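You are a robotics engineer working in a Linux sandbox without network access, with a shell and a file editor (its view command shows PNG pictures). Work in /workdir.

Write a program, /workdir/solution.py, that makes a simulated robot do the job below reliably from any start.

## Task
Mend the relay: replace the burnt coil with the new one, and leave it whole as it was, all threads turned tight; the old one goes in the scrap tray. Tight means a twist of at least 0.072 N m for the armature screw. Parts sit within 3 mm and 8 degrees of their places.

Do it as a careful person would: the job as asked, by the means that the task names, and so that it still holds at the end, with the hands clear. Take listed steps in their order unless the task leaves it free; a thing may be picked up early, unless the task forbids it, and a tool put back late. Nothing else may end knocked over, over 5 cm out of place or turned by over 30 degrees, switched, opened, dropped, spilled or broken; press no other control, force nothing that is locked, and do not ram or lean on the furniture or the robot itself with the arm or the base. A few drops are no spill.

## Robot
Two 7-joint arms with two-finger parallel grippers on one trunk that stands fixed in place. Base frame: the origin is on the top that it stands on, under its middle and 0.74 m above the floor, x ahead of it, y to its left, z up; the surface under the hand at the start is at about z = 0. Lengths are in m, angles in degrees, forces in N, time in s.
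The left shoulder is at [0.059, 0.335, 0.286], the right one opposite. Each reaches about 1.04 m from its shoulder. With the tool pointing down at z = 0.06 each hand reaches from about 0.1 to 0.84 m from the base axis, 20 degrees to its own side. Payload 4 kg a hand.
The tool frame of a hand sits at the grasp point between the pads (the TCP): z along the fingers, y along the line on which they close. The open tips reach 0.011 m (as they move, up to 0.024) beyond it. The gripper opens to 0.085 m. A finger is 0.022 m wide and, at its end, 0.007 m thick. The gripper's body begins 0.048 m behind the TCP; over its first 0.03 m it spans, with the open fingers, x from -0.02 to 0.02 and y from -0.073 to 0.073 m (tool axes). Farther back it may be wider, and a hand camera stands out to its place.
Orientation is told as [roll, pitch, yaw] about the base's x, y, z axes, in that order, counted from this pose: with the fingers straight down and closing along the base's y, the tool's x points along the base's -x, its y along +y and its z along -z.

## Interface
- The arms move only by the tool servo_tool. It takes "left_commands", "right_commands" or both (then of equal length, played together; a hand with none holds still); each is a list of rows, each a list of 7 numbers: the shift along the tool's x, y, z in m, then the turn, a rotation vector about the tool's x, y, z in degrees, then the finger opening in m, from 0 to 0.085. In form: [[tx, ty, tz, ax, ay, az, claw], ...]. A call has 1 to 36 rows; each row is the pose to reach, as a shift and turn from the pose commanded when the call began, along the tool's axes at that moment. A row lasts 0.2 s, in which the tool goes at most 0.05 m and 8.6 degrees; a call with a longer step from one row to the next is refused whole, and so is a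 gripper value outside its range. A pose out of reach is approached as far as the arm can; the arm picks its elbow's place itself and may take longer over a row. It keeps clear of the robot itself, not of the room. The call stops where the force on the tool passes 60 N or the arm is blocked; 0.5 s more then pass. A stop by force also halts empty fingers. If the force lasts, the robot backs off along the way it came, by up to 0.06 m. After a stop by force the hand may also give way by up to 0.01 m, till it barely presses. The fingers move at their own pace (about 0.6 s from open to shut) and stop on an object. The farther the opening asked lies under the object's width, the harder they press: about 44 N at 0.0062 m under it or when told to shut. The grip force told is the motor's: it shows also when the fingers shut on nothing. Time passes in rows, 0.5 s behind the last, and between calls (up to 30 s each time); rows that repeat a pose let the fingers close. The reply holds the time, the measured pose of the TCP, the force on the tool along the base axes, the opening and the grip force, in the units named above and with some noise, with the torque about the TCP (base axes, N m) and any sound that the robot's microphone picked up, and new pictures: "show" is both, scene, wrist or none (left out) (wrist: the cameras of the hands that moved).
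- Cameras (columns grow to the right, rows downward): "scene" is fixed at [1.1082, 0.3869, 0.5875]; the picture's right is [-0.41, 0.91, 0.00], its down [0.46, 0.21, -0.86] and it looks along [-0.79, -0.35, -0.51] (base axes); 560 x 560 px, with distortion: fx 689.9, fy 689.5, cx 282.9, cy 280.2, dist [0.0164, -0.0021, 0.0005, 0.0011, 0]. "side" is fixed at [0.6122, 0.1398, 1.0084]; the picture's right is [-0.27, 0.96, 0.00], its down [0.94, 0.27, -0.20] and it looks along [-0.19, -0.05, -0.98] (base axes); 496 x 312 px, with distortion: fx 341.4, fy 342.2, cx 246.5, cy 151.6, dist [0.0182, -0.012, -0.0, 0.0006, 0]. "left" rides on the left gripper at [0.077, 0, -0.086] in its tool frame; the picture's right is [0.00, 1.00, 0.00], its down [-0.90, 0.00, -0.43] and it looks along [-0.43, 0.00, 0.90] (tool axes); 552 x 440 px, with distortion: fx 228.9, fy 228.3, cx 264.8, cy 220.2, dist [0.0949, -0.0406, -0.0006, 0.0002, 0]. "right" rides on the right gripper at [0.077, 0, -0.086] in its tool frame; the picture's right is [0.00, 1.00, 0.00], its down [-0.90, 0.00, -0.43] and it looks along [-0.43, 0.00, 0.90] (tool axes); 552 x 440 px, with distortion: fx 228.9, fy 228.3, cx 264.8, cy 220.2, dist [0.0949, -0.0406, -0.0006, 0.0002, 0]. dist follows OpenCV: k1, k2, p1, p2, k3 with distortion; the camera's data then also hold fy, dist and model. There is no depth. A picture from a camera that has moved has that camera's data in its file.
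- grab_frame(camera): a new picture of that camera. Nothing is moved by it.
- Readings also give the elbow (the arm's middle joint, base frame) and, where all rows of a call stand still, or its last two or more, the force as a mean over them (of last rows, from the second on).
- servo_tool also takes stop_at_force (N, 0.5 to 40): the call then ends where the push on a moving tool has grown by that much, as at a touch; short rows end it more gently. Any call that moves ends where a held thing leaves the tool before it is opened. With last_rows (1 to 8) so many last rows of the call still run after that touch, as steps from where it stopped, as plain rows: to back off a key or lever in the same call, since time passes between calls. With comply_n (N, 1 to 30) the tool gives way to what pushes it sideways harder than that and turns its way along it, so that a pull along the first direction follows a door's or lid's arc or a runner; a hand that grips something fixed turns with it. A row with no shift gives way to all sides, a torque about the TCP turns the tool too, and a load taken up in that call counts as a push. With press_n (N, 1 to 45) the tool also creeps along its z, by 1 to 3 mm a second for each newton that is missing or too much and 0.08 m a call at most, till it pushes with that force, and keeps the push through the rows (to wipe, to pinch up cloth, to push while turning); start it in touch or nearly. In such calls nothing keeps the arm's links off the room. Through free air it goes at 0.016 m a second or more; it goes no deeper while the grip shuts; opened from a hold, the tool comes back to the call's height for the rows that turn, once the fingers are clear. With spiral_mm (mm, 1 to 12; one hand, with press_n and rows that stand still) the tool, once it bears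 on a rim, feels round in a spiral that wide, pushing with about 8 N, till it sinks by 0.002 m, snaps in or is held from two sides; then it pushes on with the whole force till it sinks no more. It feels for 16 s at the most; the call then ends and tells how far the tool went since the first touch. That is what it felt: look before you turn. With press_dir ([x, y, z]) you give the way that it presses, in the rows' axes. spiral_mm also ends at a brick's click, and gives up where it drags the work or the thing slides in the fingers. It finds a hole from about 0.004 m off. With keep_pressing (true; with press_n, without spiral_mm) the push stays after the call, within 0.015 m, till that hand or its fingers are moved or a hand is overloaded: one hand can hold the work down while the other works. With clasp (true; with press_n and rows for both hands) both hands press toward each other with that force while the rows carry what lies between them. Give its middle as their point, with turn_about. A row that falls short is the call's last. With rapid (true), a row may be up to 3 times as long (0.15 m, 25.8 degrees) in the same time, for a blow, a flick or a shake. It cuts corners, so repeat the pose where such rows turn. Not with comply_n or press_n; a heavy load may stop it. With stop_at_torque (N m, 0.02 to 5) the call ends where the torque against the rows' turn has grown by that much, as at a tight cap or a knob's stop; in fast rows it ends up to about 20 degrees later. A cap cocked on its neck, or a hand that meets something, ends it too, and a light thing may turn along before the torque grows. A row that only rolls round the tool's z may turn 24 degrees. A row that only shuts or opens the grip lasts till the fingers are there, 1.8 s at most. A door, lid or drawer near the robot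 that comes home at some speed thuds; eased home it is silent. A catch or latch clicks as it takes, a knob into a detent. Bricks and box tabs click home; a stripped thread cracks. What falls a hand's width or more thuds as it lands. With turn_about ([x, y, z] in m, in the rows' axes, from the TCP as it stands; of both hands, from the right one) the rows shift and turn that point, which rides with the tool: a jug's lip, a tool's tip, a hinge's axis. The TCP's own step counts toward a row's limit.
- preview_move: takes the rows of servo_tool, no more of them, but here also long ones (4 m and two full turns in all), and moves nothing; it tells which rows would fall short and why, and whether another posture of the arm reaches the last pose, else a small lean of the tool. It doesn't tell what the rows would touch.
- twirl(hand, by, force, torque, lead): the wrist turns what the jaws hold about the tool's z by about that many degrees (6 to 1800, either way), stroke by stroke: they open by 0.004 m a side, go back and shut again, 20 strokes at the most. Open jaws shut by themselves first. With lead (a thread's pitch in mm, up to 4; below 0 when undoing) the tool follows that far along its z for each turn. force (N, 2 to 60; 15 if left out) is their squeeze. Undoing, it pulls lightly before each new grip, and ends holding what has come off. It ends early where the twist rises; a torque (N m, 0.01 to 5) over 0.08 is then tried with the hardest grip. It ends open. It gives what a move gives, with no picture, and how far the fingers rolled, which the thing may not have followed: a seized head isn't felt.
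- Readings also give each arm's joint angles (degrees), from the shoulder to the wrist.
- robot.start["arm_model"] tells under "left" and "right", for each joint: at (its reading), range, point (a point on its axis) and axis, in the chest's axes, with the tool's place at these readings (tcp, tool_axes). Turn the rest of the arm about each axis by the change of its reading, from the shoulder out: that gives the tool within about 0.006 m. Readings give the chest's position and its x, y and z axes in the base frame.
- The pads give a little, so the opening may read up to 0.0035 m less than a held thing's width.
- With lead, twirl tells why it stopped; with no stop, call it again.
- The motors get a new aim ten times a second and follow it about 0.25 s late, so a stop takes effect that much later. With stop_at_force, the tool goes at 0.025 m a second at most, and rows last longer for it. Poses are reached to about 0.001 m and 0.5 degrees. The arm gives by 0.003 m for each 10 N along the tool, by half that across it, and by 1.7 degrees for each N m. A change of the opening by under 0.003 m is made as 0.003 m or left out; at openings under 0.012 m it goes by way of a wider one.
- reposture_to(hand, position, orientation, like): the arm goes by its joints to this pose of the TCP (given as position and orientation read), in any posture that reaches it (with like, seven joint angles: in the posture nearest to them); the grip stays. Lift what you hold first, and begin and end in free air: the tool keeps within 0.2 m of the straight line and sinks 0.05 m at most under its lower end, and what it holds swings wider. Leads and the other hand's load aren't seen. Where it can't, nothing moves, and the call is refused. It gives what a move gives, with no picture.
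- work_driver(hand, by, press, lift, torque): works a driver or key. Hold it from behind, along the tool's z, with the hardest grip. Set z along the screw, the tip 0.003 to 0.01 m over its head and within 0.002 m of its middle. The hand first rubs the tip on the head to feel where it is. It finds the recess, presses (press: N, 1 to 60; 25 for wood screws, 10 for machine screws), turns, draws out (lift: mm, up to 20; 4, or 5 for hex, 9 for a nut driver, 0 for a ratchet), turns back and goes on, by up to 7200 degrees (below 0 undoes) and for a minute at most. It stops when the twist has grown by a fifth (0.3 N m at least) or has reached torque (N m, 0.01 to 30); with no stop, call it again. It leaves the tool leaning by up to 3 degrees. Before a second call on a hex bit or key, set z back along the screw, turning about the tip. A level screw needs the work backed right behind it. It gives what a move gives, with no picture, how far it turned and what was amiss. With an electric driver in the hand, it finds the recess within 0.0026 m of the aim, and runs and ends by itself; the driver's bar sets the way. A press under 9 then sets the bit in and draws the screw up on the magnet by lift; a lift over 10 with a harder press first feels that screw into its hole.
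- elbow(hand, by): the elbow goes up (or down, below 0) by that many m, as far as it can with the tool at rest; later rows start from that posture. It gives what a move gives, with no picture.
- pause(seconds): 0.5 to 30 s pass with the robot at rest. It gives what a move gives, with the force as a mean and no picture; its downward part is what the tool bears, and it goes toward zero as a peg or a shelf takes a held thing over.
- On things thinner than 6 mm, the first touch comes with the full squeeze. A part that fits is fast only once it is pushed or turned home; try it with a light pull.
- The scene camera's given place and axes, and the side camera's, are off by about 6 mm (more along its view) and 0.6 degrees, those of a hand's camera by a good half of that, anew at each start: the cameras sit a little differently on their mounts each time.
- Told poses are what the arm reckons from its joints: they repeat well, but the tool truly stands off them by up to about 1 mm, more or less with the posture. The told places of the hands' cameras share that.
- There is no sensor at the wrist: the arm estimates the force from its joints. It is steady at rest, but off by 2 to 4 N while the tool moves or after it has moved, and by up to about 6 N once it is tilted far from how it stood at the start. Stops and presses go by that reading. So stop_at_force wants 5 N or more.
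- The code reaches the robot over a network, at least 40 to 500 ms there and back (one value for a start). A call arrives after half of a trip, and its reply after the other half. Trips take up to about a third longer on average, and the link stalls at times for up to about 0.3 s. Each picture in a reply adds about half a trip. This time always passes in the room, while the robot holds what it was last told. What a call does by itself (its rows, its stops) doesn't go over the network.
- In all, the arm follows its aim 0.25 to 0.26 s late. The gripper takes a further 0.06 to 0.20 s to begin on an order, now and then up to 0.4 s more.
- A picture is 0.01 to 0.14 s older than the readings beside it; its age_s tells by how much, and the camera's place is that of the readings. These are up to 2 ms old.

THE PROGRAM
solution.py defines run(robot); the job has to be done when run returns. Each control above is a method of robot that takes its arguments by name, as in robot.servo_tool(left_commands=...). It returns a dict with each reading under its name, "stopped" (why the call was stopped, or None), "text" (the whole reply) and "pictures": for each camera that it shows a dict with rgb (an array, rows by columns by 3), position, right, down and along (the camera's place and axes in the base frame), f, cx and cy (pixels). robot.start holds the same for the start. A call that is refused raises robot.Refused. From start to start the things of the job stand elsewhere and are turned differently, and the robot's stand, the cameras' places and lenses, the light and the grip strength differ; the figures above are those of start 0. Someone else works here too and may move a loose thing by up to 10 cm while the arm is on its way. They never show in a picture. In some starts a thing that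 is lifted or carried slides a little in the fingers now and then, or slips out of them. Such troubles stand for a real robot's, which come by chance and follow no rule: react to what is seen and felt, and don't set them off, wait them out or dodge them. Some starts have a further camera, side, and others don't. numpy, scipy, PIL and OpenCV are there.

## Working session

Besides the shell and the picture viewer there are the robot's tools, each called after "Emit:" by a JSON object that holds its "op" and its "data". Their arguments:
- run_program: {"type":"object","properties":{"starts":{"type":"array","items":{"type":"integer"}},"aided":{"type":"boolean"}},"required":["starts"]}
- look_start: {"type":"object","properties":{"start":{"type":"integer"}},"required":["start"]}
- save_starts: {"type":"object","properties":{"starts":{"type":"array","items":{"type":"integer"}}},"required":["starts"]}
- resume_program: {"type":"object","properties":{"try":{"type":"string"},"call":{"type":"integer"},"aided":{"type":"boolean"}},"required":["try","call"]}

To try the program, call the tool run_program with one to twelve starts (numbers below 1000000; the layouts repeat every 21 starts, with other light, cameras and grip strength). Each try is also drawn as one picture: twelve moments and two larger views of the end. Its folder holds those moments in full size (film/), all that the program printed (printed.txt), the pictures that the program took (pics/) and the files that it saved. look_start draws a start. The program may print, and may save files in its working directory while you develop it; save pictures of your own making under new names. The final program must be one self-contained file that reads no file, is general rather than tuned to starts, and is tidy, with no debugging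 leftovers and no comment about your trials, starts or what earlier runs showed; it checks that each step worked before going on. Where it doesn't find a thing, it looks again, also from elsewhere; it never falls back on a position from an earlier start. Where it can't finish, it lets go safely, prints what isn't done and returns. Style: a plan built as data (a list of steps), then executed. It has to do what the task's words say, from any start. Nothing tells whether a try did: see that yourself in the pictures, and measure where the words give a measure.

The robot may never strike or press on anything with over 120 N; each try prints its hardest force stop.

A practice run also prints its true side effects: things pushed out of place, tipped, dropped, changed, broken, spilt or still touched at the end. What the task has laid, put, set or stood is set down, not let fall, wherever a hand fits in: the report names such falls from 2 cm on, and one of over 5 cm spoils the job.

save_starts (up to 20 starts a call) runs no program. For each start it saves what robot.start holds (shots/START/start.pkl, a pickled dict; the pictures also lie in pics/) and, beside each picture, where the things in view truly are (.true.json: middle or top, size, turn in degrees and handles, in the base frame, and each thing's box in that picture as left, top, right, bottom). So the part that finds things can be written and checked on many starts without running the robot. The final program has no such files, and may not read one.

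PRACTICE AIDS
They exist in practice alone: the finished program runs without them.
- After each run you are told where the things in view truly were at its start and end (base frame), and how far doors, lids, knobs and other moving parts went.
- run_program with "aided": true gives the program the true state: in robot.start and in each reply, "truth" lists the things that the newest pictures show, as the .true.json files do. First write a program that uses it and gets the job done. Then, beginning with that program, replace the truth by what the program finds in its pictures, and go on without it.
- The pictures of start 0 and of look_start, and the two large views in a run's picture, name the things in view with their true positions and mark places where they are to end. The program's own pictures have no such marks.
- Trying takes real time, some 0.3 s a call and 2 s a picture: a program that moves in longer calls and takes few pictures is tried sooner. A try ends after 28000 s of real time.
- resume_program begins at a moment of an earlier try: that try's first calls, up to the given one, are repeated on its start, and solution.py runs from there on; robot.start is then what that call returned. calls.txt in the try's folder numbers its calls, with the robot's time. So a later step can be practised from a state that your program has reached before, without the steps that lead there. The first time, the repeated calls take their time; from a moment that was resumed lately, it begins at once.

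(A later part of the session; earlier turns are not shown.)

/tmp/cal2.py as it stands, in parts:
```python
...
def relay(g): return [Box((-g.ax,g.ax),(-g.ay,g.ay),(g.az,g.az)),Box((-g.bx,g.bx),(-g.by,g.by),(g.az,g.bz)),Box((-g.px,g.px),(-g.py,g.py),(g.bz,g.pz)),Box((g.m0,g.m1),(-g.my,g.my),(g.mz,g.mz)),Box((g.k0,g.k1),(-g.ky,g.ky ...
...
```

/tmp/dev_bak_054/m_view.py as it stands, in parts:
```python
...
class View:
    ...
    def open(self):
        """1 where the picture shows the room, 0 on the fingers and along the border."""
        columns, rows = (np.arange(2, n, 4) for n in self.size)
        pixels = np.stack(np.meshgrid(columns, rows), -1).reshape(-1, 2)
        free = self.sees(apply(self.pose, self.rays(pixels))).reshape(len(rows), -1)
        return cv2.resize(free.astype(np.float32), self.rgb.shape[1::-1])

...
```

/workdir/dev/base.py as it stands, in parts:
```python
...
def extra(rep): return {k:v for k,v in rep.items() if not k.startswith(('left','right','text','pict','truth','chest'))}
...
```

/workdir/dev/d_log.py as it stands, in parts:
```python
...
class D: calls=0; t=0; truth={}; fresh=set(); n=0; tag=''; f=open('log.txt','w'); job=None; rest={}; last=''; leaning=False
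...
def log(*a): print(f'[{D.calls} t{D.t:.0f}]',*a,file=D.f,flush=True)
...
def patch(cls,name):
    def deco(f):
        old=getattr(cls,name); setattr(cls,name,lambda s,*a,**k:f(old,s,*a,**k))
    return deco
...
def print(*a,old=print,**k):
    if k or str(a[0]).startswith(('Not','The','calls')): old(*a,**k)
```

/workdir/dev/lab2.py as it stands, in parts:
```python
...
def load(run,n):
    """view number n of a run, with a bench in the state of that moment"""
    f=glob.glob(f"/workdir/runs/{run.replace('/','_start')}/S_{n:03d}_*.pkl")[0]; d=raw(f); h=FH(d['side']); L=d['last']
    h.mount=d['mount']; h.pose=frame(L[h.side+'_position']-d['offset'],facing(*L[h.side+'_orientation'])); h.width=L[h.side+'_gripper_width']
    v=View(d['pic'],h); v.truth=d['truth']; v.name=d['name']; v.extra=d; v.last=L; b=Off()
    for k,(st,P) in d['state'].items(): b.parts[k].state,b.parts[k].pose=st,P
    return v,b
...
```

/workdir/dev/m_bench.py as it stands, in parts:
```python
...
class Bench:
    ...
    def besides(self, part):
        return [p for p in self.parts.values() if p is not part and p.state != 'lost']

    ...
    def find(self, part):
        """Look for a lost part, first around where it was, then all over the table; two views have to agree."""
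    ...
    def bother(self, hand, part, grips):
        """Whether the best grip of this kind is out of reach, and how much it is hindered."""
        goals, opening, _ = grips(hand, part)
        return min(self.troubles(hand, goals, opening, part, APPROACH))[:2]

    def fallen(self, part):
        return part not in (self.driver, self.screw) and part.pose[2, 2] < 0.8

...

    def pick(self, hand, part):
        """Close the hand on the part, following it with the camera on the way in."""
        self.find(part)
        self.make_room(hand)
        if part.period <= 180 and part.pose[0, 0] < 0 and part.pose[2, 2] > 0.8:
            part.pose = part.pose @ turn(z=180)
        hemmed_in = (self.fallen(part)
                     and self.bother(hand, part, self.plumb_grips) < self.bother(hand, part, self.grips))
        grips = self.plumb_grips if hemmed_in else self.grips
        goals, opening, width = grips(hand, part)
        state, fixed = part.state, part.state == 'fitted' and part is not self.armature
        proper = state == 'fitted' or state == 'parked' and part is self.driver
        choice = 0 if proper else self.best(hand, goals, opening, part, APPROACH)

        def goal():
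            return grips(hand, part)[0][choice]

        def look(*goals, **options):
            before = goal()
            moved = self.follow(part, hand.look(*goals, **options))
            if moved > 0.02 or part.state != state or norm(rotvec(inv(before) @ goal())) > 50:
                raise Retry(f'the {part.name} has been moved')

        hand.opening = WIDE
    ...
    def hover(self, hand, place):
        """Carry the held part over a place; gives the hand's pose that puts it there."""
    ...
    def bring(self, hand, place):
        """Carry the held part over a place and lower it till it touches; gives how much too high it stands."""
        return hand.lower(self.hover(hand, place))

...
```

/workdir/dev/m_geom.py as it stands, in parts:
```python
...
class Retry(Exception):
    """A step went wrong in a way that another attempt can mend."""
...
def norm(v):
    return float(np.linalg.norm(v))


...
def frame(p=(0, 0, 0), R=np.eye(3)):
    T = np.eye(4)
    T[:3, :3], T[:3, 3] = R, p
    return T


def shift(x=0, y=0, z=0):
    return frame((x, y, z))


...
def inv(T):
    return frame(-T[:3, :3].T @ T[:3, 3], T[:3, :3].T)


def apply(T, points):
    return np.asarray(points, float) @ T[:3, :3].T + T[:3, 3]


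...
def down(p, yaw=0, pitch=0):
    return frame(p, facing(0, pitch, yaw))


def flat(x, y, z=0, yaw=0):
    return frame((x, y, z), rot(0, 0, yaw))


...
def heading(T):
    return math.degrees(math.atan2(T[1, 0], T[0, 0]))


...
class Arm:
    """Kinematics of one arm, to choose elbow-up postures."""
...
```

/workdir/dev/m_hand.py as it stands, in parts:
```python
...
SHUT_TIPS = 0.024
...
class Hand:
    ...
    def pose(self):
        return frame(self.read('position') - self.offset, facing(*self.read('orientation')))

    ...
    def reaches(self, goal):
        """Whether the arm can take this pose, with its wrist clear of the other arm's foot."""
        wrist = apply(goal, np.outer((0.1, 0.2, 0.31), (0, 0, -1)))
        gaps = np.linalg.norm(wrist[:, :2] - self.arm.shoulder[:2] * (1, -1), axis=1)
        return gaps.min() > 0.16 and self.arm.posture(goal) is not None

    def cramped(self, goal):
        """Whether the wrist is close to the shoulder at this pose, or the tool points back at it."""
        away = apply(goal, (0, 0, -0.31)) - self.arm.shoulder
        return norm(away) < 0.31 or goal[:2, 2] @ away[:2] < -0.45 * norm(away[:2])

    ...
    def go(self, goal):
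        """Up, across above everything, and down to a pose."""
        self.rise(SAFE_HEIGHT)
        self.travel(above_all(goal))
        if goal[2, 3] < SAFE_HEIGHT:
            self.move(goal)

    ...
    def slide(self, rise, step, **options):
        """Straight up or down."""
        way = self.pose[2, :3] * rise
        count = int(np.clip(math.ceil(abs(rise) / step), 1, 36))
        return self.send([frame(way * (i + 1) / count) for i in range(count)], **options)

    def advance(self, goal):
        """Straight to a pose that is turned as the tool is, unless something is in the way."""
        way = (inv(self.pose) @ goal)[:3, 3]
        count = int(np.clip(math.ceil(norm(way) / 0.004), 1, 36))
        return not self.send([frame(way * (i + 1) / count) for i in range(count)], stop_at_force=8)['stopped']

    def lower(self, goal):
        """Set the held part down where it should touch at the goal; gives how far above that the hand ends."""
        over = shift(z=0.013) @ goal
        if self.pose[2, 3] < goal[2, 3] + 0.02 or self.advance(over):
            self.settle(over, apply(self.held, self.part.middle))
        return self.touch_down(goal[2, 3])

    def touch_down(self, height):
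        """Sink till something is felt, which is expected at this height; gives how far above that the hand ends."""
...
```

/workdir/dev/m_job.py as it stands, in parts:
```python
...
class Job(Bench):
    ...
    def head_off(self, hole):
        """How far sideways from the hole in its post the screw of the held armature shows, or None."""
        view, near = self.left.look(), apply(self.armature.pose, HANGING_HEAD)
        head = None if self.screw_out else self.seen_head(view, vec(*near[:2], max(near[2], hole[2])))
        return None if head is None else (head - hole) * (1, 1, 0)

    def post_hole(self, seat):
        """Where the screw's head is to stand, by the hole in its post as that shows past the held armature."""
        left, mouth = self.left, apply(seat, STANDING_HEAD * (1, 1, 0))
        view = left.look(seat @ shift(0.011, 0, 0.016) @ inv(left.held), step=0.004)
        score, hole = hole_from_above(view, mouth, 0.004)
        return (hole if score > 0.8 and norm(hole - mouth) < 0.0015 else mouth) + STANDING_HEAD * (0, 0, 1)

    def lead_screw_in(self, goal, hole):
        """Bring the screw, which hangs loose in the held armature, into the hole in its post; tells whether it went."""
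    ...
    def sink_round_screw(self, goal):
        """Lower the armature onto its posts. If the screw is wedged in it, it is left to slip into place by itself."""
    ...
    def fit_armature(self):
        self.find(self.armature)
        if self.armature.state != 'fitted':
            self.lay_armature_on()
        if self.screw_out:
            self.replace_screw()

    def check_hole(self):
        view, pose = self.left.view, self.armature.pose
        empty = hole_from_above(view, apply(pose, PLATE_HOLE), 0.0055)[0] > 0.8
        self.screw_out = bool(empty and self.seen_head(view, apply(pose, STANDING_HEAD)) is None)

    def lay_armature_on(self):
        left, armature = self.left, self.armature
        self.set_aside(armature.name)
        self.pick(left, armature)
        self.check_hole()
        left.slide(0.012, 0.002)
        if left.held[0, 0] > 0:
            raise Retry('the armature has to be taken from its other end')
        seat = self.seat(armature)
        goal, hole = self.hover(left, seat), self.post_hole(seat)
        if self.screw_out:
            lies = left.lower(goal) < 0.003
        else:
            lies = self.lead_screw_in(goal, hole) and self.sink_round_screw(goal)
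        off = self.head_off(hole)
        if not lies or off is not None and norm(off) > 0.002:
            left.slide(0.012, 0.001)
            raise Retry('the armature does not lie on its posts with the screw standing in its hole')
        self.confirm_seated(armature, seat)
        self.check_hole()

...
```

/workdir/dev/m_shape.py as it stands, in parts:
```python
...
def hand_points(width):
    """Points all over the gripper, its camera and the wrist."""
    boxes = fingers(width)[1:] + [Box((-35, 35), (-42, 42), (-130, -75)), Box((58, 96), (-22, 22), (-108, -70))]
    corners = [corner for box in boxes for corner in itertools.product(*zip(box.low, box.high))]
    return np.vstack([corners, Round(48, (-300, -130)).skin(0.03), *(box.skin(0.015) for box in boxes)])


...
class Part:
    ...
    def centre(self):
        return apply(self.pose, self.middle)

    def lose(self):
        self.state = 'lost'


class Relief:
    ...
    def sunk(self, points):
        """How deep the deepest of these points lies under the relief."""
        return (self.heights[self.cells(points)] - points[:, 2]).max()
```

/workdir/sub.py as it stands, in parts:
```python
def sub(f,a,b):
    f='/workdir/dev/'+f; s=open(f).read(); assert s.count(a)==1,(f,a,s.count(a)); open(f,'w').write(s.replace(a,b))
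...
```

```bash
cd /workdir; cat dev/m_parts.py; grep -n "def hand_points" -A22 dev/m_shape.py; grep -n "class Relief" -A32 dev/m_shape.py; sed -n 262,267p runs/080_start135/calls.txt | cut -c1-300; ls runs/080_start135 | head -20
```

```text
# ---------------------------------------------------------------- the parts (mm)

NO_RIMS = (False, False)
PADS = [box for s in (-1, 1) for box in (Box((9.8, 9.8), sorted((s * 44.65, s * 50)), (-28.4, 8.5)),
                                         Box((-9.6, -9.6), (s * 42, s * 42), (-28.4, 8.5)),
                                         Box((-9.6, 9.8), (s * 42, s * 42), (8.5, 8.5)))]
BASE = [Box((-80, 80), (-55.1, 55.1), (6.8, 6.8), 'pale'), Box((-47, 47), (-31.2, 31.2), (6.8, 25.7), 'dark'),
        Box((-40.3, 40.3), (-24.5, 24.5), (25.7, 30.7))]
TOP = [Box((-33.9, 37), (-11.1, 11.1), (80, 80)), Box((-4.6, 20.4), (-11, 11), (80, 90), 'red')]
INSIDE = [Round(17, (32, 74), at=(6, 0)), Box((-35, -15), (-13, 13), (30, 77)), Box((30, 37), (-10, 10), (30, 76))]
BLADE = [Round((3, 1.2), (-6, 0), 'dark', rims=(False, True)), Round(3, (-15.4, -6), 'dark', rims=NO_RIMS),
         Round(2.8, (-101, -15.4), rims=(False, True))]
HANDLE = [Round((13.3, 11), (-106, -101.5), 'red', rims=(False, True)),
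          Round((12.7, 13.3), (-127, -106), 'red', rims=(True, False)),
          Round((16.5, 12.7), (-160, -127), 'dark', rims=NO_RIMS),
          Round(16.5, (-187.7, -160), 'dark', rims=(True, False)),
          Round((13, 16.5), (-202, -187.7), 'red', rims=(True, False))]
ARMATURE = [Box((-41, 29), (-11.1, 11.1), (2.9, 2.9), 'pale'), Box((-12.6, 12), (-11.2, 11.2), (2.9, 12.6), 'red'),
            Box((12, 28.9), (4.75, 9.25), (3, 3)), Box((12, 28.9), (-9.25, -4.75), (3, 3)),
            Underside((-41, 29), (-11.1, 11.1), (0, 0), 'steel'), Underside((-34, -32), (-1, 1), (0, 0), 'dark')]
SCREW = [Round(2, (0, 9), rims=(True, False)), Round(3.9, (9, 11.8)), Round((3.9, 2.6), (11.8, 13), rims=NO_RIMS)]
STRIP = [Box((-41, 29), (-11, 11), (0, 2))]
COVER = [Box((-43.7, 43.7), (-27.5, 27.5), (0, 70.5), 'clear')]
TABS = [Box((-14, 14), (-14, 14), (0, 7))]
TRAY = [box for s in (-1, 1) for box in (Box((-65.5, 65.5), sorted((s * 46, s * 50.8)), (0, 29.2), 'red'),
                                         Box(sorted((s * 60.7, s * 65.5)), (-50.8, 50.8), (0, 29.2), 'red'))]

SEATS = {'cover': shift(z=0.025), 'armature': shift(0.008, 0, 0.077),
         'burnt coil': shift(0.006, 0, 0.032), 'new coil': shift(0.006, 0, 0.032)}


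def coil_shape(colour):
    return [Box((-17.8, 17.8), (-17.8, 17.8), (7.8, 12.3), 'dark'), Round(16.2, (14, 40.2), colour),
            Round(17.8, (40.2, 41.8), 'dark'), Round(4.6, (7.78, 41.82))]


def make_parts():
    def coil(name, colour):
        return Part(name, coil_shape(colour), TABS, (colour, (0, 0, 26), 26), 90, twin=shift(z=0.054) @ turn(x=180),
                    rests=(STILL, shift(z=0.0178) @ turn(y=90), shift(z=0.0418) @ turn(y=180)))

    parts = [Part('relay', BASE + TOP, INSIDE, ('red', (8, 0, 88), 28)),
             Part('cover', COVER, period=180, faint=0.15, sure=0.5,
                  rests=(STILL, shift(z=0.0437) @ turn(y=90), shift(z=0.0275) @ turn(x=90))),
             Part('armature', ARMATURE, STRIP, ('red', (0, 0, 9), 24), sure=0.55, twin=flat(-0.012, 0, 0, 180),
                  rests=(STILL, shift(z=0.0112) @ turn(x=90), shift(z=0.0112) @ turn(x=-90),
                         shift(z=0.0126) @ turn(x=180))),
             Part('screw', SCREW, (), ('steel', (0, 0, 8), 8), sure=0.65,
                  rests=(shift(z=0.0015) @ turn(y=74), shift(z=0.013) @ turn(y=180))),
             coil('burnt coil', 'brown'),
             coil('new coil', 'yellow'),
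             Part('driver', BLADE + HANDLE, (), ('red', (0, 0, -114), 26),
                  rests=(shift(z=0.0115) @ turn(y=93.3) @ shift(z=0.102),)),
             Part('tray', TRAY, (), ('red', (0, 0, 15), 115), 180)]
    return {part.name: part for part in parts}
112:def hand_points(width):
113-    """Points all over the gripper, its camera and the wrist."""
114-    boxes = fingers(width)[1:] + [Box((-35, 35), (-42, 42), (-130, -75)), Box((58, 96), (-22, 22), (-108, -70))]
115-    corners = [corner for box in boxes for corner in itertools.product(*zip(box.low, box.high))]
116-    return np.vstack([corners, Round(48, (-300, -130)).skin(0.03), *(box.skin(0.015) for box in boxes)])
117-
118-
119-def grid(span, step, axes=np.eye(3)[:2]):
120-    ticks = np.arange(-round(span / step), round(span / step) + 1) * step
121-    return np.stack(np.meshgrid(*[ticks] * len(axes)), -1).reshape(-1, len(axes)) @ axes
122-
123-
124-class Part:
125-    """A thing's shape, and what is known of its pose in the base frame.
126-
127-    solids show in pictures and unseen ones only take up room. mark is the colour, middle and size
128-    of the patch that gives it away, period the turn after which it looks the same, faint the
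129-    strength of its edges, sure the likeness that counts as seeing it, rests its poses on a level
130-    top, the proper one first, and twin the turn end for end after which it looks nearly the same.
131-    Its state is lost, loose (found as it happens to lie), parked (put on the bare table), held or
132-    fitted (in the relay).
133-    """
134-
159:class Relief:
160-    """The heights of some parts on the table, grown sideways by a margin."""
161-
162-    def __init__(self, parts, top, margin):
163-        heights = np.full((400, 400), top, np.float32)
164-        for part in parts:
165-            points = apply(part.pose, part.points)
166-            np.maximum.at(heights, self.cells(points), points[:, 2])
167-        disc = cv2.getStructuringElement(cv2.MORPH_ELLIPSE, [2 * round(margin / 0.004) + 1] * 2)
168-        self.heights = cv2.dilate(heights, disc)
169-
170-    @staticmethod
171-    def cells(points):
172-        return tuple(np.clip((points[:, :2] + (0.3, 0.7)) / 0.004, 0, 399).astype(int).T)
173-
174-    def sunk(self, points):
175-        """How deep the deepest of these points lies under the relief."""
176-        return (self.heights[self.cells(points)] - points[:, 2]).max()
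262 653.2 s servo_tool
263 658.1 s servo_tool
264 659.5 s servo_tool
265 662.2 s servo_tool
266 664.4 s servo_tool
267 665.1 s servo_tool
S_001_survey.pkl
S_002_survey.pkl
S_003_survey.pkl
S_004_measure.pkl
S_005_measure.pkl
S_006_measure.pkl
S_007_measure.pkl
S_008_measure.pkl
S_009_release.pkl
S_010_measure.pkl
S_011_measure.pkl
S_012_measure.pkl
S_013_measure.pkl
S_014_measure.pkl
S_015_measure.pkl
S_016_measure.pkl
S_017_measure.pkl
S_018_measure.pkl
S_019_measure.pkl
S_020_pick.pkl
```

```bash
cd /workdir; cat dev/lab2.py; cat py; cat mkm; cat dev/x_m1.py | cut -c1-200 | head -30
```

```text
import os; os.environ['MODS']='geom hand shape view parts find bench job'
from lab import *
TN={'screw':'armature screw','cover':COV,'armature':ARM,'burnt coil':OLD,'new coil':NEW,'driver':DRV,'tray':'scrap tray'}
class Off(Job):
    def __init__(s):
        s.parts=make_parts(); s.relay,s.cover,s.armature,s.screw,s.burnt,s.coil,s.driver,s.tray=s.parts.values(); s.overviews=[]
def load(run,n):
    """view number n of a run, with a bench in the state of that moment"""
    f=glob.glob(f"/workdir/runs/{run.replace('/','_start')}/S_{n:03d}_*.pkl")[0]; d=raw(f); h=FH(d['side']); L=d['last']
    h.mount=d['mount']; h.pose=frame(L[h.side+'_position']-d['offset'],facing(*L[h.side+'_orientation'])); h.width=L[h.side+'_gripper_width']
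    v=View(d['pic'],h); v.truth=d['truth']; v.name=d['name']; v.extra=d; v.last=L; b=Off()
    for k,(st,P) in d['state'].items(): b.parts[k].state,b.parts[k].pose=st,P
    return v,b
def err(part,pose,v):
    t=v.truth.get(TN.get(part.name))
    if t is None or pose is None: return ''
    lying=pose@inv(part.rests[0])
    return f"err {((apply(pose,part.middle)-t['centre'])*1e3).round(1)} yaw {wrap(heading(lying)-t['yaw'],min(part.period,180)):.1f} tilt {math.degrees(math.acos(np.clip(lying[2,2],-1,1))):.0f}/{t['tilt']}"
#!/bin/bash
PYTHONPATH=/workdir/dev:$PYTHONPATH exec python "$@"
#!/usr/bin/env python
# mkm script.py RUN/START:CALL:func ... : one solution.py for several resumes, chosen by the robot's time
import sys,pickle,base64,glob,os,subprocess,zlib
table={}
for spec in sys.argv[2:]:
    r,at,func=spec.split(':'); d='/workdir/runs/'+r.replace('/','_start')
    model=pickle.load(open(d+'/model.pkl','rb')); f=open(d+'/states.pkl','rb')
    while True:
        n,st=pickle.load(f)
        if n>=int(at): break
    ov=[pickle.load(open(f,'rb')) for f in sorted(glob.glob(d+'/S_*_survey.pkl'))[:3]]
    t=[float(l.split()[1]) for l in open(d+'/calls.txt') if l.split()[0]==at][0]
    table[t]=(base64.b64encode(zlib.compress(pickle.dumps((model,st,[(o['pic'],o['last']) for o in ov])))).decode(),func)
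subprocess.run(['./mk','d_log.py','x_short.py'])
open('/workdir/solution.py','a').write(f"\nTABLE={table!r}\n"+open('/workdir/dev/d_resume.py').read()+open('/workdir/dev/'+sys.argv[1]).read()+'''
def run(robot):
    global BLOB
    BLOB,func=TABLE[min(TABLE,key=lambda t:abs(t-robot.start['time_s']))]
    job=restore(robot); globals()[func](job); print('calls',D.calls,'time',D.t)
''')

def upto(job,a,b):
    global PLAN
    job.recover(); PLAN=PLAN[:b]; carry_on(job,a)
def far(job): upto(job,5,6)
def cover(job): upto(job,12,14)
def blocked(job):
    r=job.right
    def tell(tag): log('TRY',tag,r.read('position'),r.read('orientation'),r.read('joint angles'),r.read('elbow'),'left',job.left.read('position'),job.left.read('elbow'))
    def pic(n):
        p=job.link.robot.grab_frame(camera='scene')['pictures']['scene']['rgb']; cv2.imwrite(n,p[...,::-1])
    tell('start'); r.back_off(.12); tell('back'); r.rise(.34); tell('risen'); pic('a.png')
    try: r.travel(RIGHT_REST)
    except Retry as e: log('TRY',e)
    tell('end'); pic('b.png')
def blocked(job):
    r=job.right
    @patch(Hand,'take_posture')
    def _(old,s,*a): old(s,*a); log('TRY',r.read('position'),r.read('joint angles'))
    job.recover(); job.make_room(job.left)
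```

```bash
cd /workdir; cat > /tmp/v1.py <<'E'
from lab2 import *
ims=[]
for run,n in (('080/135',51),('080/135',53),('080/137',95),('080/137',97),('080/140',59),('080/140',64)):
    v,b=load(run,n); ims.append(v.extra['pic']['rgb']); print(run,n,v.extra['side'],v.last[v.extra['side']+'_position'],v.last[v.extra['side']+'_orientation'],{k:(p.state,None if p.pose is None else p.centre.round(3).tolist()) for k,p in b.parts.items() if k in('cover','tray','driver')})
cv2.imwrite('/tmp/a.png',np.vstack([np.hstack(ims[0::2]),np.hstack(ims[1::2])])[...,::-1])
E
./py /tmp/v1.py; grep -E "cover" runs/080_start137/log.txt | cut -c1-200 | tail -8; grep -E "close|hold|SLIDE|INHAND" runs/080_start135/log.txt | cut -c1-200 | head -30; python - <<'E'
import pickle,numpy as np
np.set_printoptions(precision=3,suppress=True)
f=open('/workdir/runs/080_start135/states.pkl','rb')
import glob
for p in sorted(glob.glob('/workdir/runs/080_start135/S_0[5-9]*_pick.pkl')):
    d=pickle.load(open(p,'rb')); print(p[-14:],d['last']['right_position'],d['last']['right_orientation'])
E
```

```text
080/135 51 left [0.3039, 0.0734, 0.1426] [0.0, 0.0, 101.1] {'cover': ('parked', [0.621, 0.27, 0.036]), 'driver': ('lost', [0.167, 0.13, 0.04]), 'tray': ('loose', [0.142, 0.001, 0.015])}
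080/135 53 right [0.1438, 0.0821, 0.0756] [0.1, 0.0, 176.8] {'cover': ('parked', [0.621, 0.27, 0.036]), 'driver': ('loose', [0.164, 0.081, 0.013]), 'tray': ('loose', [0.142, 0.001, 0.015])}
080/137 95 left [0.6765, 0.2229, 0.1373] [-0.1, 0.0, 135.4] {'cover': ('parked', [0.578, 0.28, 0.036]), 'driver': ('parked', [0.218, 0.202, 0.012]), 'tray': ('loose', [0.37, 0.051, 0.015])}
080/137 97 left [0.6544, 0.2358, 0.0762] [0.1, 0.0, -118.7] {'cover': ('parked', [0.578, 0.28, 0.036]), 'driver': ('parked', [0.218, 0.202, 0.012]), 'tray': ('loose', [0.37, 0.051, 0.015])}
080/140 59 left [0.5331, 0.1182, 0.1509] [0.1, -0.1, 122.0] {'cover': ('parked', [0.619, 0.27, 0.035]), 'driver': ('parked', [0.153, 0.166, 0.011]), 'tray': ('loose', [0.287, -0.023, 0.015])}
080/140 64 left [0.508, 0.0612, 0.1492] [-0.2, -30.3, 86.6] {'cover': ('parked', [0.619, 0.27, 0.035]), 'driver': ('parked', [0.153, 0.166, 0.011]), 'tray': ('loose', [0.287, -0.023, 0.015])}
[430 t1202] == recover
[444 t1263] == recover
[458 t1320] == recover
[472 t1380] == recover
[486 t1437] == recover
[500 t1497] == recover
[514 t1554] == recover
[516 t1557] END {'coil': ([0.556, 0.12, 0.053], -180.0, 0), 'relay armature': ([0.657, 0.241, 0.007], 61.0, 0), 'armature screw': ([0.573, 0.183, 0.007], 15.0, 180), 'relay cover': ([0.575, 0.281, 0.0
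[20 t85]  close left True 0.0552 [0.7, -1.9, -0.5] [-0.2, -0.1, -179.7] q [ 37.  34.  -0. 108.   0.  38. -38.]
[21 t86] INHAND relay cover left [-0.08  0.65 15.  ] belief [-0.34  0.   14.75] yaw 180.0 tilt 0 z 0.072
[56 t186]  close right True 0.0279 [1.4, 4.8, 0.5] [0.0, -0.2, 167.4] q [ 78.  44.  -1. 101.   1.  35. -92.]
[57 t187] INHAND cross screwdriver right [19.56 -0.4  11.63] belief [19.27  0.   14.45] yaw -12.0 tilt 0 z 0.025
[60 t194]  hold 023_review_hold 0.61 err [-0.72  3.97 -0.7 ] yaw -0.8 tilt 45/45
[67 t208]  close left True 0.0293 [-0.8, -1.5, 0.0] [41.8, -0.2, -171.8] q [-32.  19.  -4. 132. -47.  56.  56.]
[68 t210] INHAND cross screwdriver left [ 0.32  3.78 68.7 ] belief [ 0.  0. 67.] yaw -81.0 tilt 45 z 0.127
[72 t224] SLIDE cross screwdriver left [   3.93 -111.42  162.43] belief [ 0.  0. 67.] yaw -83.0 tilt 16 z 0.031
[72 t224] TROUBLE Slipped the driver slipped from the left hand ['undo_screw:2140', 'strokes:2108', 'gauge_tip:2034', 'move:260', 'play:252', 'send:221', 'check_hold:216']
[93 t274]  close right True 0.0279 [-2.1, 1.7, 0.5] [-0.2, 0.1, 102.0] q [  64.   62.    0.   58.    0.   61. -142.]
[94 t275] INHAND cross screwdriver right [19.13  1.24 11.26] belief [18.41  0.   14.25] yaw -79.0 tilt 22 z 0.026
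[98 t284]  hold 029_review_hold 0.63 err [ 0.39  3.74 -1.24] yaw 1.9 tilt 45/48
[105 t298]  close left True 0.0293 [-0.1, -1.4, 1.1] [41.9, -0.3, -171.9] q [-33.  20.  -5. 132. -47.  56.  56.]
[106 t299] INHAND cross screwdriver left [-0.2   3.8  68.57] belief [ 0.  0. 67.] yaw -84.0 tilt 48 z 0.128
[242 t610]  close right True 0.0279 [-0.7, 1.6, -0.4] [-0.2, -45.1, 98.0] q [ 41.  39.  -7. 102. -77.  31. -61.]
[247 t622] SLIDE cross screwdriver right [26.84 48.05 46.4 ] belief [20.   -0.   14.56] yaw -2.0 tilt 157 z 0.008
[247 t622] TROUBLE Slipped the driver slipped from the right hand ['return_driver:2077', 'bring:1507', 'hover:1498', 'carry:1494', 'move:260', 'play:252', 'send:221', 'check_hold:216']
S_052_pick.pkl [0.1436, 0.0811, 0.1661] [0.0, 0.0, 176.8]
S_053_pick.pkl [0.1438, 0.0821, 0.0756] [0.1, 0.0, 176.8]
S_056_pick.pkl [0.1434, 0.0805, 0.1656] [0.3, -0.2, -3.0]
S_057_pick.pkl [0.1426, 0.0818, 0.0758] [-0.2, 0.1, -3.5]
S_060_pick.pkl [0.1148, 0.0825, 0.1664] [-0.1, -0.8, 177.0]
S_061_pick.pkl [0.1149, 0.0834, 0.076] [0.0, -0.3, 176.9]
S_064_pick.pkl [0.1132, 0.0828, 0.1663] [0.2, -0.2, -3.1]
S_065_pick.pkl [0.114, 0.0824, 0.0752] [0.0, 0.3, -3.1]
S_068_pick.pkl [0.0889, 0.0842, 0.1656] [0.0, 0.0, 176.6]
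S_069_pick.pkl [0.0882, 0.0853, 0.076] [0.1, 0.0, 177.1]
S_072_pick.pkl [0.0882, 0.084, 0.1655] [-0.1, -0.1, -2.7]
S_073_pick.pkl [0.0894, 0.0851, 0.0752] [0.2, 0.4, -3.1]
S_076_pick.pkl [0.0838, 0.0852, 0.1521] [0.2, 25.2, 177.1]
S_077_pick.pkl [0.1234, 0.083, 0.0715] [0.1, 24.9, 176.3]
S_080_pick.pkl [0.2019, 0.0783, 0.1532] [0.2, 24.9, -2.9]
S_081_pick.pkl [0.1644, 0.08, 0.0709] [0.1, 25.0, -3.4]
S_084_pick.pkl [0.0527, 0.0856, 0.152] [0.3, 25.2, 177.1]
S_085_pick.pkl [0.0931, 0.0847, 0.0708] [-0.1, 25.5, 176.9]
```

View /tmp/a.png

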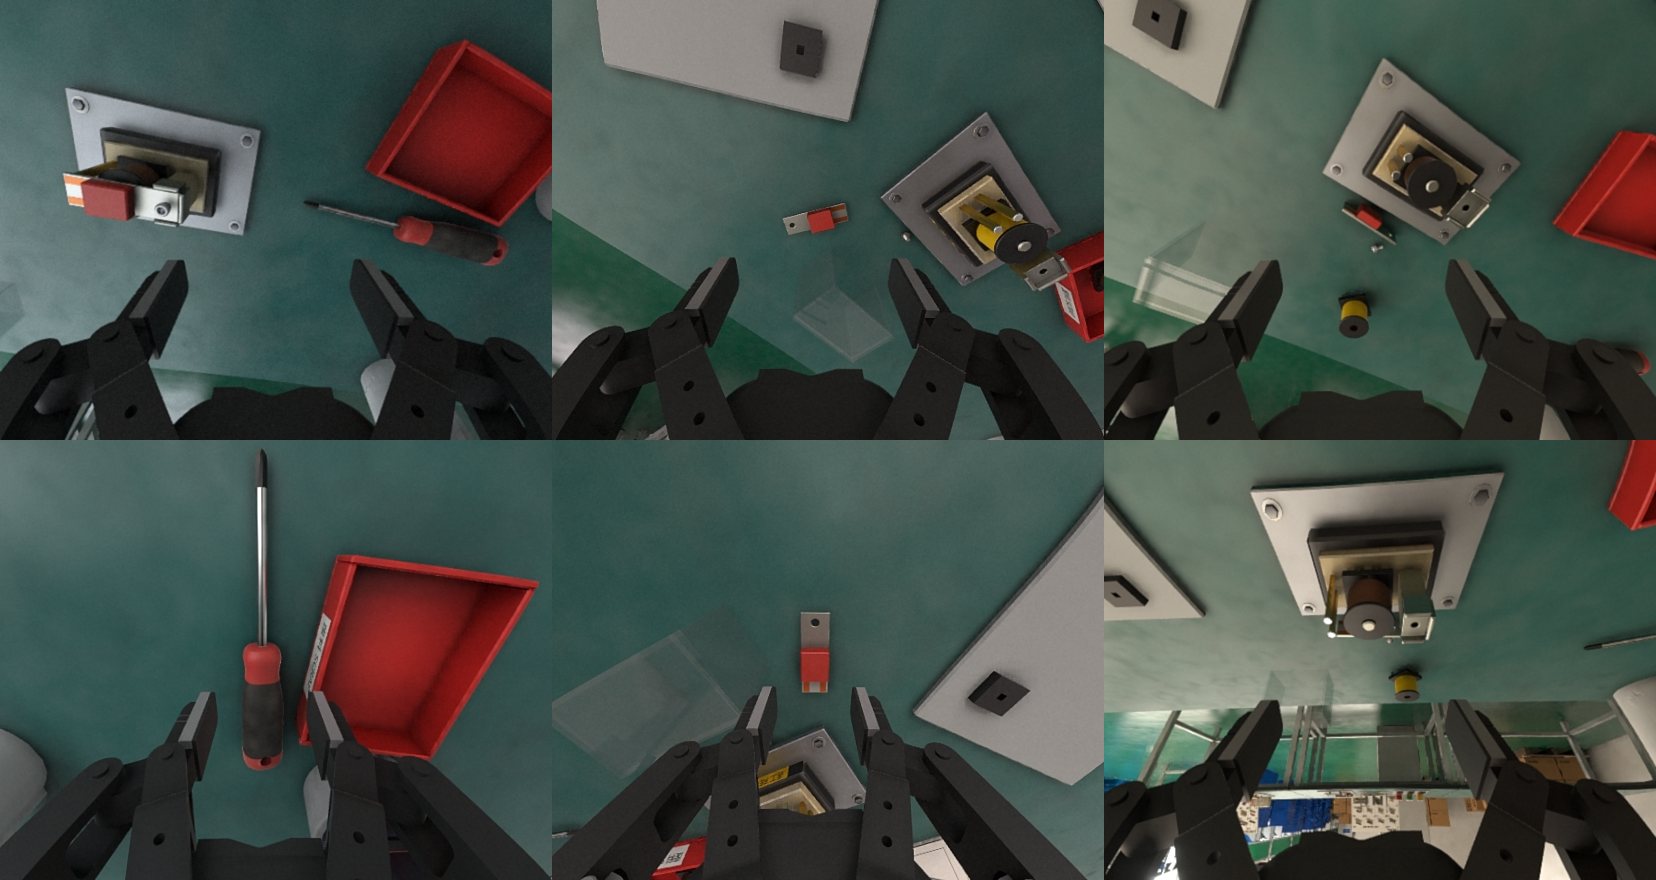

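```bash
cd /workdir; cat > /tmp/e6.py <<'E'
from sub import *
sub('m_job.py','''        goal, hole = self.hover(left, seat), self.post_hole(seat)
        if self.screw_out:
            lies = left.lower(goal) < 0.003
        else:
            lies = self.lead_screw_in(goal, hole) and self.sink_round_screw(goal)
        off = self.head_off(hole)
''','''        if self.screw_out:
            lies, off = self.bring(left, seat) < 0.003, None
        else:
            goal, hole = self.hover(left, seat), self.post_hole(seat)
            lies = self.lead_screw_in(goal, hole) and self.sink_round_screw(goal)
            off = self.head_off(hole)
''')
sub('m_bench.py','''    def pick(self, hand, part):
''','''    def pushes(self, hand, part):
        """Ways to push a part toward open table, the best first: where the shut fingers start, and their way."""
        relief, body, tool = self.relief(part, 0.004), apply(part.pose, part.points), hand_points(0)
        others, options = np.vstack([apply(p.pose, p.points) for p in self.besides(part)]), []
        for yaw, aside in itertools.product(range(0, 360, 15), (0, 0.012, -0.012, 0.024, -0.024)):
            line = flat(*part.centre[:2], self.top, yaw) @ shift(y=aside)
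            (x, y, _), way = apply(inv(line), body).T, 0.04 * line[:3, 0]
            if y.min() > -0.01 or y.max() < 0.01 or relief.sunk(body + way) > 0.004:
                continue
            end, behind = part.centre + way, x[abs(y) < 0.013].min() - 0.015
            room = min(np.linalg.norm((others - end)[:, :2], axis=1).min(), self.relay.pose[1, 3] + 0.3 - end[1], 0.1)
            for roll in (0, 90, 180, 270):
                start = line @ down((behind, 0, SHUT_TIPS), roll)
                if max(relief.sunk(apply(start, tool) + done * way) for done in (0, 1)) < 0.008:
                    options.append((hand.cramped(start) + (abs(aside) - behind) / 2 - room, start, way))
        return (push for _, *push in sorted(options, key=lambda option: option[0]) if hand.reaches(push[0]))

    def nudge(self, hand, start, way):
        hand.opening = 0
        hand.go(shift(z=0.05) @ start)
        hand.advance(shift(z=0.014) @ start)
        hand.touch_down(start[2, 3])
        hand.slide(0.002, 0.001)
        hand.advance(frame(way) @ hand.pose)
        hand.advance(frame((0, 0, 0.06) - way / 8) @ hand.pose)

    def pick(self, hand, part):
''')
sub('m_bench.py','''        grips = self.plumb_grips if hemmed_in else self.grips
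''','''        grips = self.plumb_grips if hemmed_in else self.grips
        if self.failed_grips and part.state != 'fitted' and self.bother(hand, part, grips)[1] > 2:
            for push in self.pushes(hand, part):
                self.failed_grips = []
                part.lose()
                self.nudge(hand, *push)
                raise Retry(f'the {part.name} had to be pushed clear')
''')
E
./py /tmp/e6.py; cat > /tmp/v2.py <<'E'
from lab2 import *
import time
class H(Hand):
    def __init__(s,run,side):
        s.side=side; s.arm=Arm(pickle.load(open(f"/workdir/runs/{run.replace('/','_start')}/model.pkl",'rb')),side)
for run,n,name,side in (('080/135',53,'driver','right'),('080/137',97,'armature','left'),('080/140',64,'armature','left')):
    v,b=load(run,n); p=b.parts[name]; h=H(run,side); b.failed_grips=[]
    print(run,p.centre.round(3),b.bother(h,p,b.grips),b.fallen(p) and b.bother(h,p,b.plumb_grips)); t=time.time()
    for i,(s,w) in zip(range(3),b.pushes(h,p)): print('  ',s[:3,3].round(3),round(heading(s)),w.round(3))
    print(time.time()-t)
E
./py /tmp/v2.py; grep -n "def fingers" -A14 dev/m_shape.py; grep -n "def lose" -A4 dev/m_shape.py
```

```text
080/135 [0.16 0.08 0.01] (False, 6) False
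   [0.18 0.06 0.03] -30 [0.02 0.04 0.  ]
   [0.18 0.06 0.03] 150 [0.02 0.04 0.  ]
   [0.18 0.06 0.03] -105 [0.01 0.04 0.  ]
0.03430366516113281
080/137 [0.66 0.24 0.01] (False, 11) False
   [0.62 0.22 0.03] -60 [0.04 0.02 0.  ]
   [0.62 0.22 0.03] 120 [0.04 0.02 0.  ]
   [0.62 0.22 0.03] -75 [0.04 0.01 0.  ]
0.03140664100646973
080/140 [0.51 0.14 0.02] (False, 2) (False, 11)
   [0.5  0.12 0.02] -90 [0.   0.04 0.  ]
   [0.5  0.12 0.02] 90 [0.   0.04 0.  ]
   [0.5  0.12 0.02] -105 [0.01 0.04 0.  ]
0.02513861656188965
102:def fingers(width):
103-    """What of the gripper may be in its camera's way."""
104-    half, tip = 500 * width, 22 - 14 * (width / 0.085) ** 2
105-    solids = [Box((-40, 30), (-45, 45), (-80, -50))]
106-    for s in (-1, 1):
107-        solids.append(Box((-12, 12), sorted((s * (half - 0.3), s * (half + 10))), (tip - 40, tip + 1)))
108-        solids.append(Box((-21, 21), sorted((s * (half + 1), s * 75)), (-70, tip - 33)))
109-    return solids
110-
111-
112-def hand_points(width):
113-    """Points all over the gripper, its camera and the wrist."""
114-    boxes = fingers(width)[1:] + [Box((-35, 35), (-42, 42), (-130, -75)), Box((58, 96), (-22, 22), (-108, -70))]
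115-    corners = [corner for box in boxes for corner in itertools.product(*zip(box.low, box.high))]
116-    return np.vstack([corners, Round(48, (-300, -130)).skin(0.03), *(box.skin(0.015) for box in boxes)])
155:    def lose(self):
156-        self.state = 'lost'
157-
158-
159-class Relief:
```

```bash
cd /workdir; grep -E "stroke|STOPPED|==" runs/080_start131/log.txt | cut -c1-160 | tail -22;  grep -E "stroke|STOPPED" runs/080_start139/log.txt | cut -c1-160 | tail -9; awk -F'[[ ]' '$2>=443 && $2<=630' runs/080_start139/log.txt | grep -vE "match|search|peek| off | tip " | cut -c1-180 | head -70
```

```text
[572 t1367]  stroke 1 6 head 85.8 False d 179.0 top 0.085
[579 t1384]  stroke 1 6 head 85.2 False d 181.0 top 0.085
[585 t1402]  stroke 1 6 head 84.8 False d 180.0 top 0.085
[593 t1418]  stroke 1 6 head 84.3 False d 12.0 top 0.085
[601 t1435]  stroke 1 6 head 84.3 False d 78.0 top 0.084
[604 t1440] STOPPED torque stopped in row 9 (le [0.08, 0.09, 0.0] -51.5
[607 t1449]  stroke 1 6 head 84.2 False d 34.0 top 0.084
[612 t1461]  stroke 1 6 head 84.2 False d 59.0 top 0.084
[620 t1478]  stroke 1 6 head 84.1 False d 4.0 top 0.084
[625 t1490]  stroke 1 8 head 84.1 False d 82.0 top 0.084
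[630 t1506]  stroke 1 8 head 84.0 False d 0.0 top 0.084
[635 t1518]  stroke 1 8 head 84.0 False d 0.0 top 0.084
[640 t1526] STOPPED torque stopped in row 7 (le [0.04, 0.11, 0.19] -69.2
[641 t1528] STOPPED torque stopped in row 9 (le [-0.06, 0.2, 0.13] -66.9
[643 t1532]  stroke 1 8 head 84.0 True d 4.0 top 0.084
[647 t1538] STOPPED torque stopped in row 10 (l [-0.14, 0.35, 0.18] -63.0
[648 t1540] STOPPED torque stopped in row 10 (l [-0.06, 0.38, 0.22] -60.1
[650 t1544]  stroke 1 8 head 83.9 True d 9.0 top 0.084
[655 t1550] == return_driver
[680 t1606] == fit_cover
[702 t1660] STOPPED stopped in row 5 (left hand): it sank and bears again, or is held from two sides; the commanded pose is now the measured one
[707 t1668] == clear_hands
[915 t2311]  stroke 1 6 head 84.5 False d 90.0 top 0.084
[922 t2327]  stroke 1 6 head 84.1 False d 90.0 top 0.084
[927 t2342]  stroke 1 6 head 84.1 False d 89.0 top 0.084
[932 t2353] STOPPED torque stopped in row 17 (l [0.13, -0.17, -0.21] -29.2
[933 t2355] STOPPED torque stopped in row 9 (le [0.2, -0.53, -0.06] -27.4
[935 t2360]  stroke 1 6 head 84.0 True d 41.0 top 0.084
[940 t2370] STOPPED torque stopped in row 19 (l [0.49, -0.27, -0.01] -25.8
[941 t2373] STOPPED torque stopped in row 10 (l [0.5, -0.36, -0.05] -22.5
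[943 t2378]  stroke 1 6 head 84.0 True d 6.0 top 0.084
[443 t1158] SLIDE relay armature left [23.89 38.38 45.45] belief [ 5.73  0.   19.37] yaw -176.0 tilt 0 z 0.007
[443 t1158] SCREW [0.375, 0.241, 0.005] tilt 57
[443 t1158] TROUBLE Slipped the armature was dropped ['fit_armature:1870', 'lay_armature_on:1888', 'hover:1498', 'carry:1494', 'move:260']
[443 t1158] == recover
[444 t1160] AT relay armature [0.403, 0.24, 0.007] yaw -176.0 tilt 0
[445 t1162] == fit_armature
[462 t1226]  close left True 0.0221 [-1.5, -1.1, -2.0] [-0.1, -0.1, 3.3] q [ 10.  36.  -6. 123.  10.  22. 153.]
[463 t1228] INHAND relay armature left [ 5.65 -0.04 18.89] belief [ 5.65  0.   19.26] yaw -177.0 tilt 0 z 0.019
[464 t1230]  spot armature [505.39 209.84   0.23] 0
[471 t1244]  lower armature -0.2 [505.4 209.5] q [ 10.  43.  -8. 103.  10.  34. 156.] err [-0.19 -0.5  -0.68] yaw 0.3 tilt 0/0
[472 t1246] AT relay armature [0.5, 0.21, 0.007] yaw -180.0 tilt 0
[487 t1274]  close left True 0.0221 [-2.3, -0.9, -0.7] [0.2, 0.0, 0.3] q [ 10.  43.  -8. 103.  10.  35. 156.]
[487 t1274]  hole 117_pick 0.71 [-2.   1.5]
[488 t1276] INHAND relay armature left [ 5.4   0.59 19.7 ] belief [ 5.69  0.   19.21] yaw -180.0 tilt 0 z 0.018
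[491 t1284]  hole 119_post_hole 0.90 [ 0.1 -0.3]
[502 t1303]  lower armature 0.1 [507.9  70.2] q [ 24.  41. -10.  88.   8.  52. 143.] err [-0.79  0.17 -0.41] yaw 0.0 tilt 0/0
[504 t1306] AT relay armature [0.503, 0.07, 0.084] yaw 180.0 tilt 0
[506 t1309]  hole 125_release 0.64 [-2.   0.4]
[506 t1309] == tighten_screw
[519 t1338]  close right True 0.0281 [-0.2, -0.7, 0.4] [-0.3, 0.0, -151.8] q [ 61.  47.  -2.  92.   2.  40. -36.]
[520 t1340] INHAND cross screwdriver right [21.41  0.03 10.08] belief [20.16  0.   14.21] yaw 28.0 tilt 0 z 0.026
[523 t1349]  hold 129_review_hold 0.62 err [-1.62  2.79 -2.12] yaw -0.1 tilt 45/45
[530 t1364]  close left True 0.0293 [-2.0, -1.2, 0.8] [41.7, -0.3, -171.7] q [-32.  19.  -5. 132. -48.  56.  56.]
[531 t1366] INHAND cross screwdriver left [ 0.5   3.75 67.09] belief [ 0.  0. 67.] yaw -82.0 tilt 45 z 0.128
[537 t1381] SLIDE cross screwdriver left [-0.08  3.15 64.21] belief [ 0.  0. 67.] yaw -162.0 tilt 87 z 0.229
[583 t1489]  close right True 0.0283 [-2.4, -0.3, 0.8] [0.0, -45.0, 98.1] q [ 41.  39.  -7. 102. -76.  31. -63.]
[588 t1504] SLIDE cross screwdriver right [21.78  0.14 12.82] belief [20.   -0.   14.56] yaw 28.0 tilt 1 z 0.04
[589 t1505]  hold 145_review_hold 0.67 err [-1.63 -0.72 -1.64] yaw 0.3 tilt 0/1
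[594 t1516]  lower driver 1.7 [294.85 125.36] q [ 62.  47.  -0.  92.   0.  41. -34.] err [-1.56 -1.13 -2.58] yaw 0.3 tilt 0/1
[595 t1518] AT cross screwdriver [0.314, 0.136, 0.015] yaw 28.0 tilt 0
[610 t1552]  close left True 0.0221 [-3.0, -3.1, -0.9] [0.0, -0.1, -0.4] q [ 28.  40.  -3.  88.   2.  52. 148.]
[611 t1556] INHAND relay armature left [ 3.63 -0.33 19.49] belief [ 4.2   0.   19.26] yaw 180.0 tilt 0 z 0.095
[612 t1557]  spot armature [499.39 189.34  47.74] -90
[615 t1577] SCREW [0.524, 0.23, 0.004] tilt 74
[617 t1581]  spot armature [479.39 283.84   0.23] -90
[624 t1596]  lower armature 1.7 [480.1 286. ] q [ 42.  52.  57. 112. -58.  51. -43.] err [-0.01 -0.83  1.23] yaw 0.1 tilt 0/1
[625 t1597] AT relay armature [0.48, 0.291, 0.007] yaw 90.0 tilt 0
[627 t1600] TROUBLE Retry the screw does not stand in its hole ['tighten_screw:2161']
[627 t1600] == recover
[628 t1603] == tighten_screw
```

```bash
cd /workdir; cat > dev/x_da.py <<'E'
DROPS={'armature':(.3,0)}
MOST_SETBACKS=10
D.nudged=False
@patch(Bench,'nudge')
def _(old,s,h,start,way):
    log('NUDGE',start[:3,3]*1e3,round(heading(start)),way*1e3); old(s,h,start,way); log('NUDGED',h.pose[:3,3]*1e3)
@patch(Bench,'pick')
def _(old,s,h,part):
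    if part is s.armature and part.state=='lost' and not D.nudged and any(D.carries.values()):
        D.nudged=True; s.find(part)
        if part.state=='loose' and s.bother(h,part,s.grips)[1]>0:
            for push in s.pushes(h,part):
                part.lose(); s.nudge(h,*push); raise Retry('forced nudge')
    return old(s,h,part)
E
./mk d_log.py x_drop.py x_da.py
```

```text
2441 solution.py
smoke ok
```

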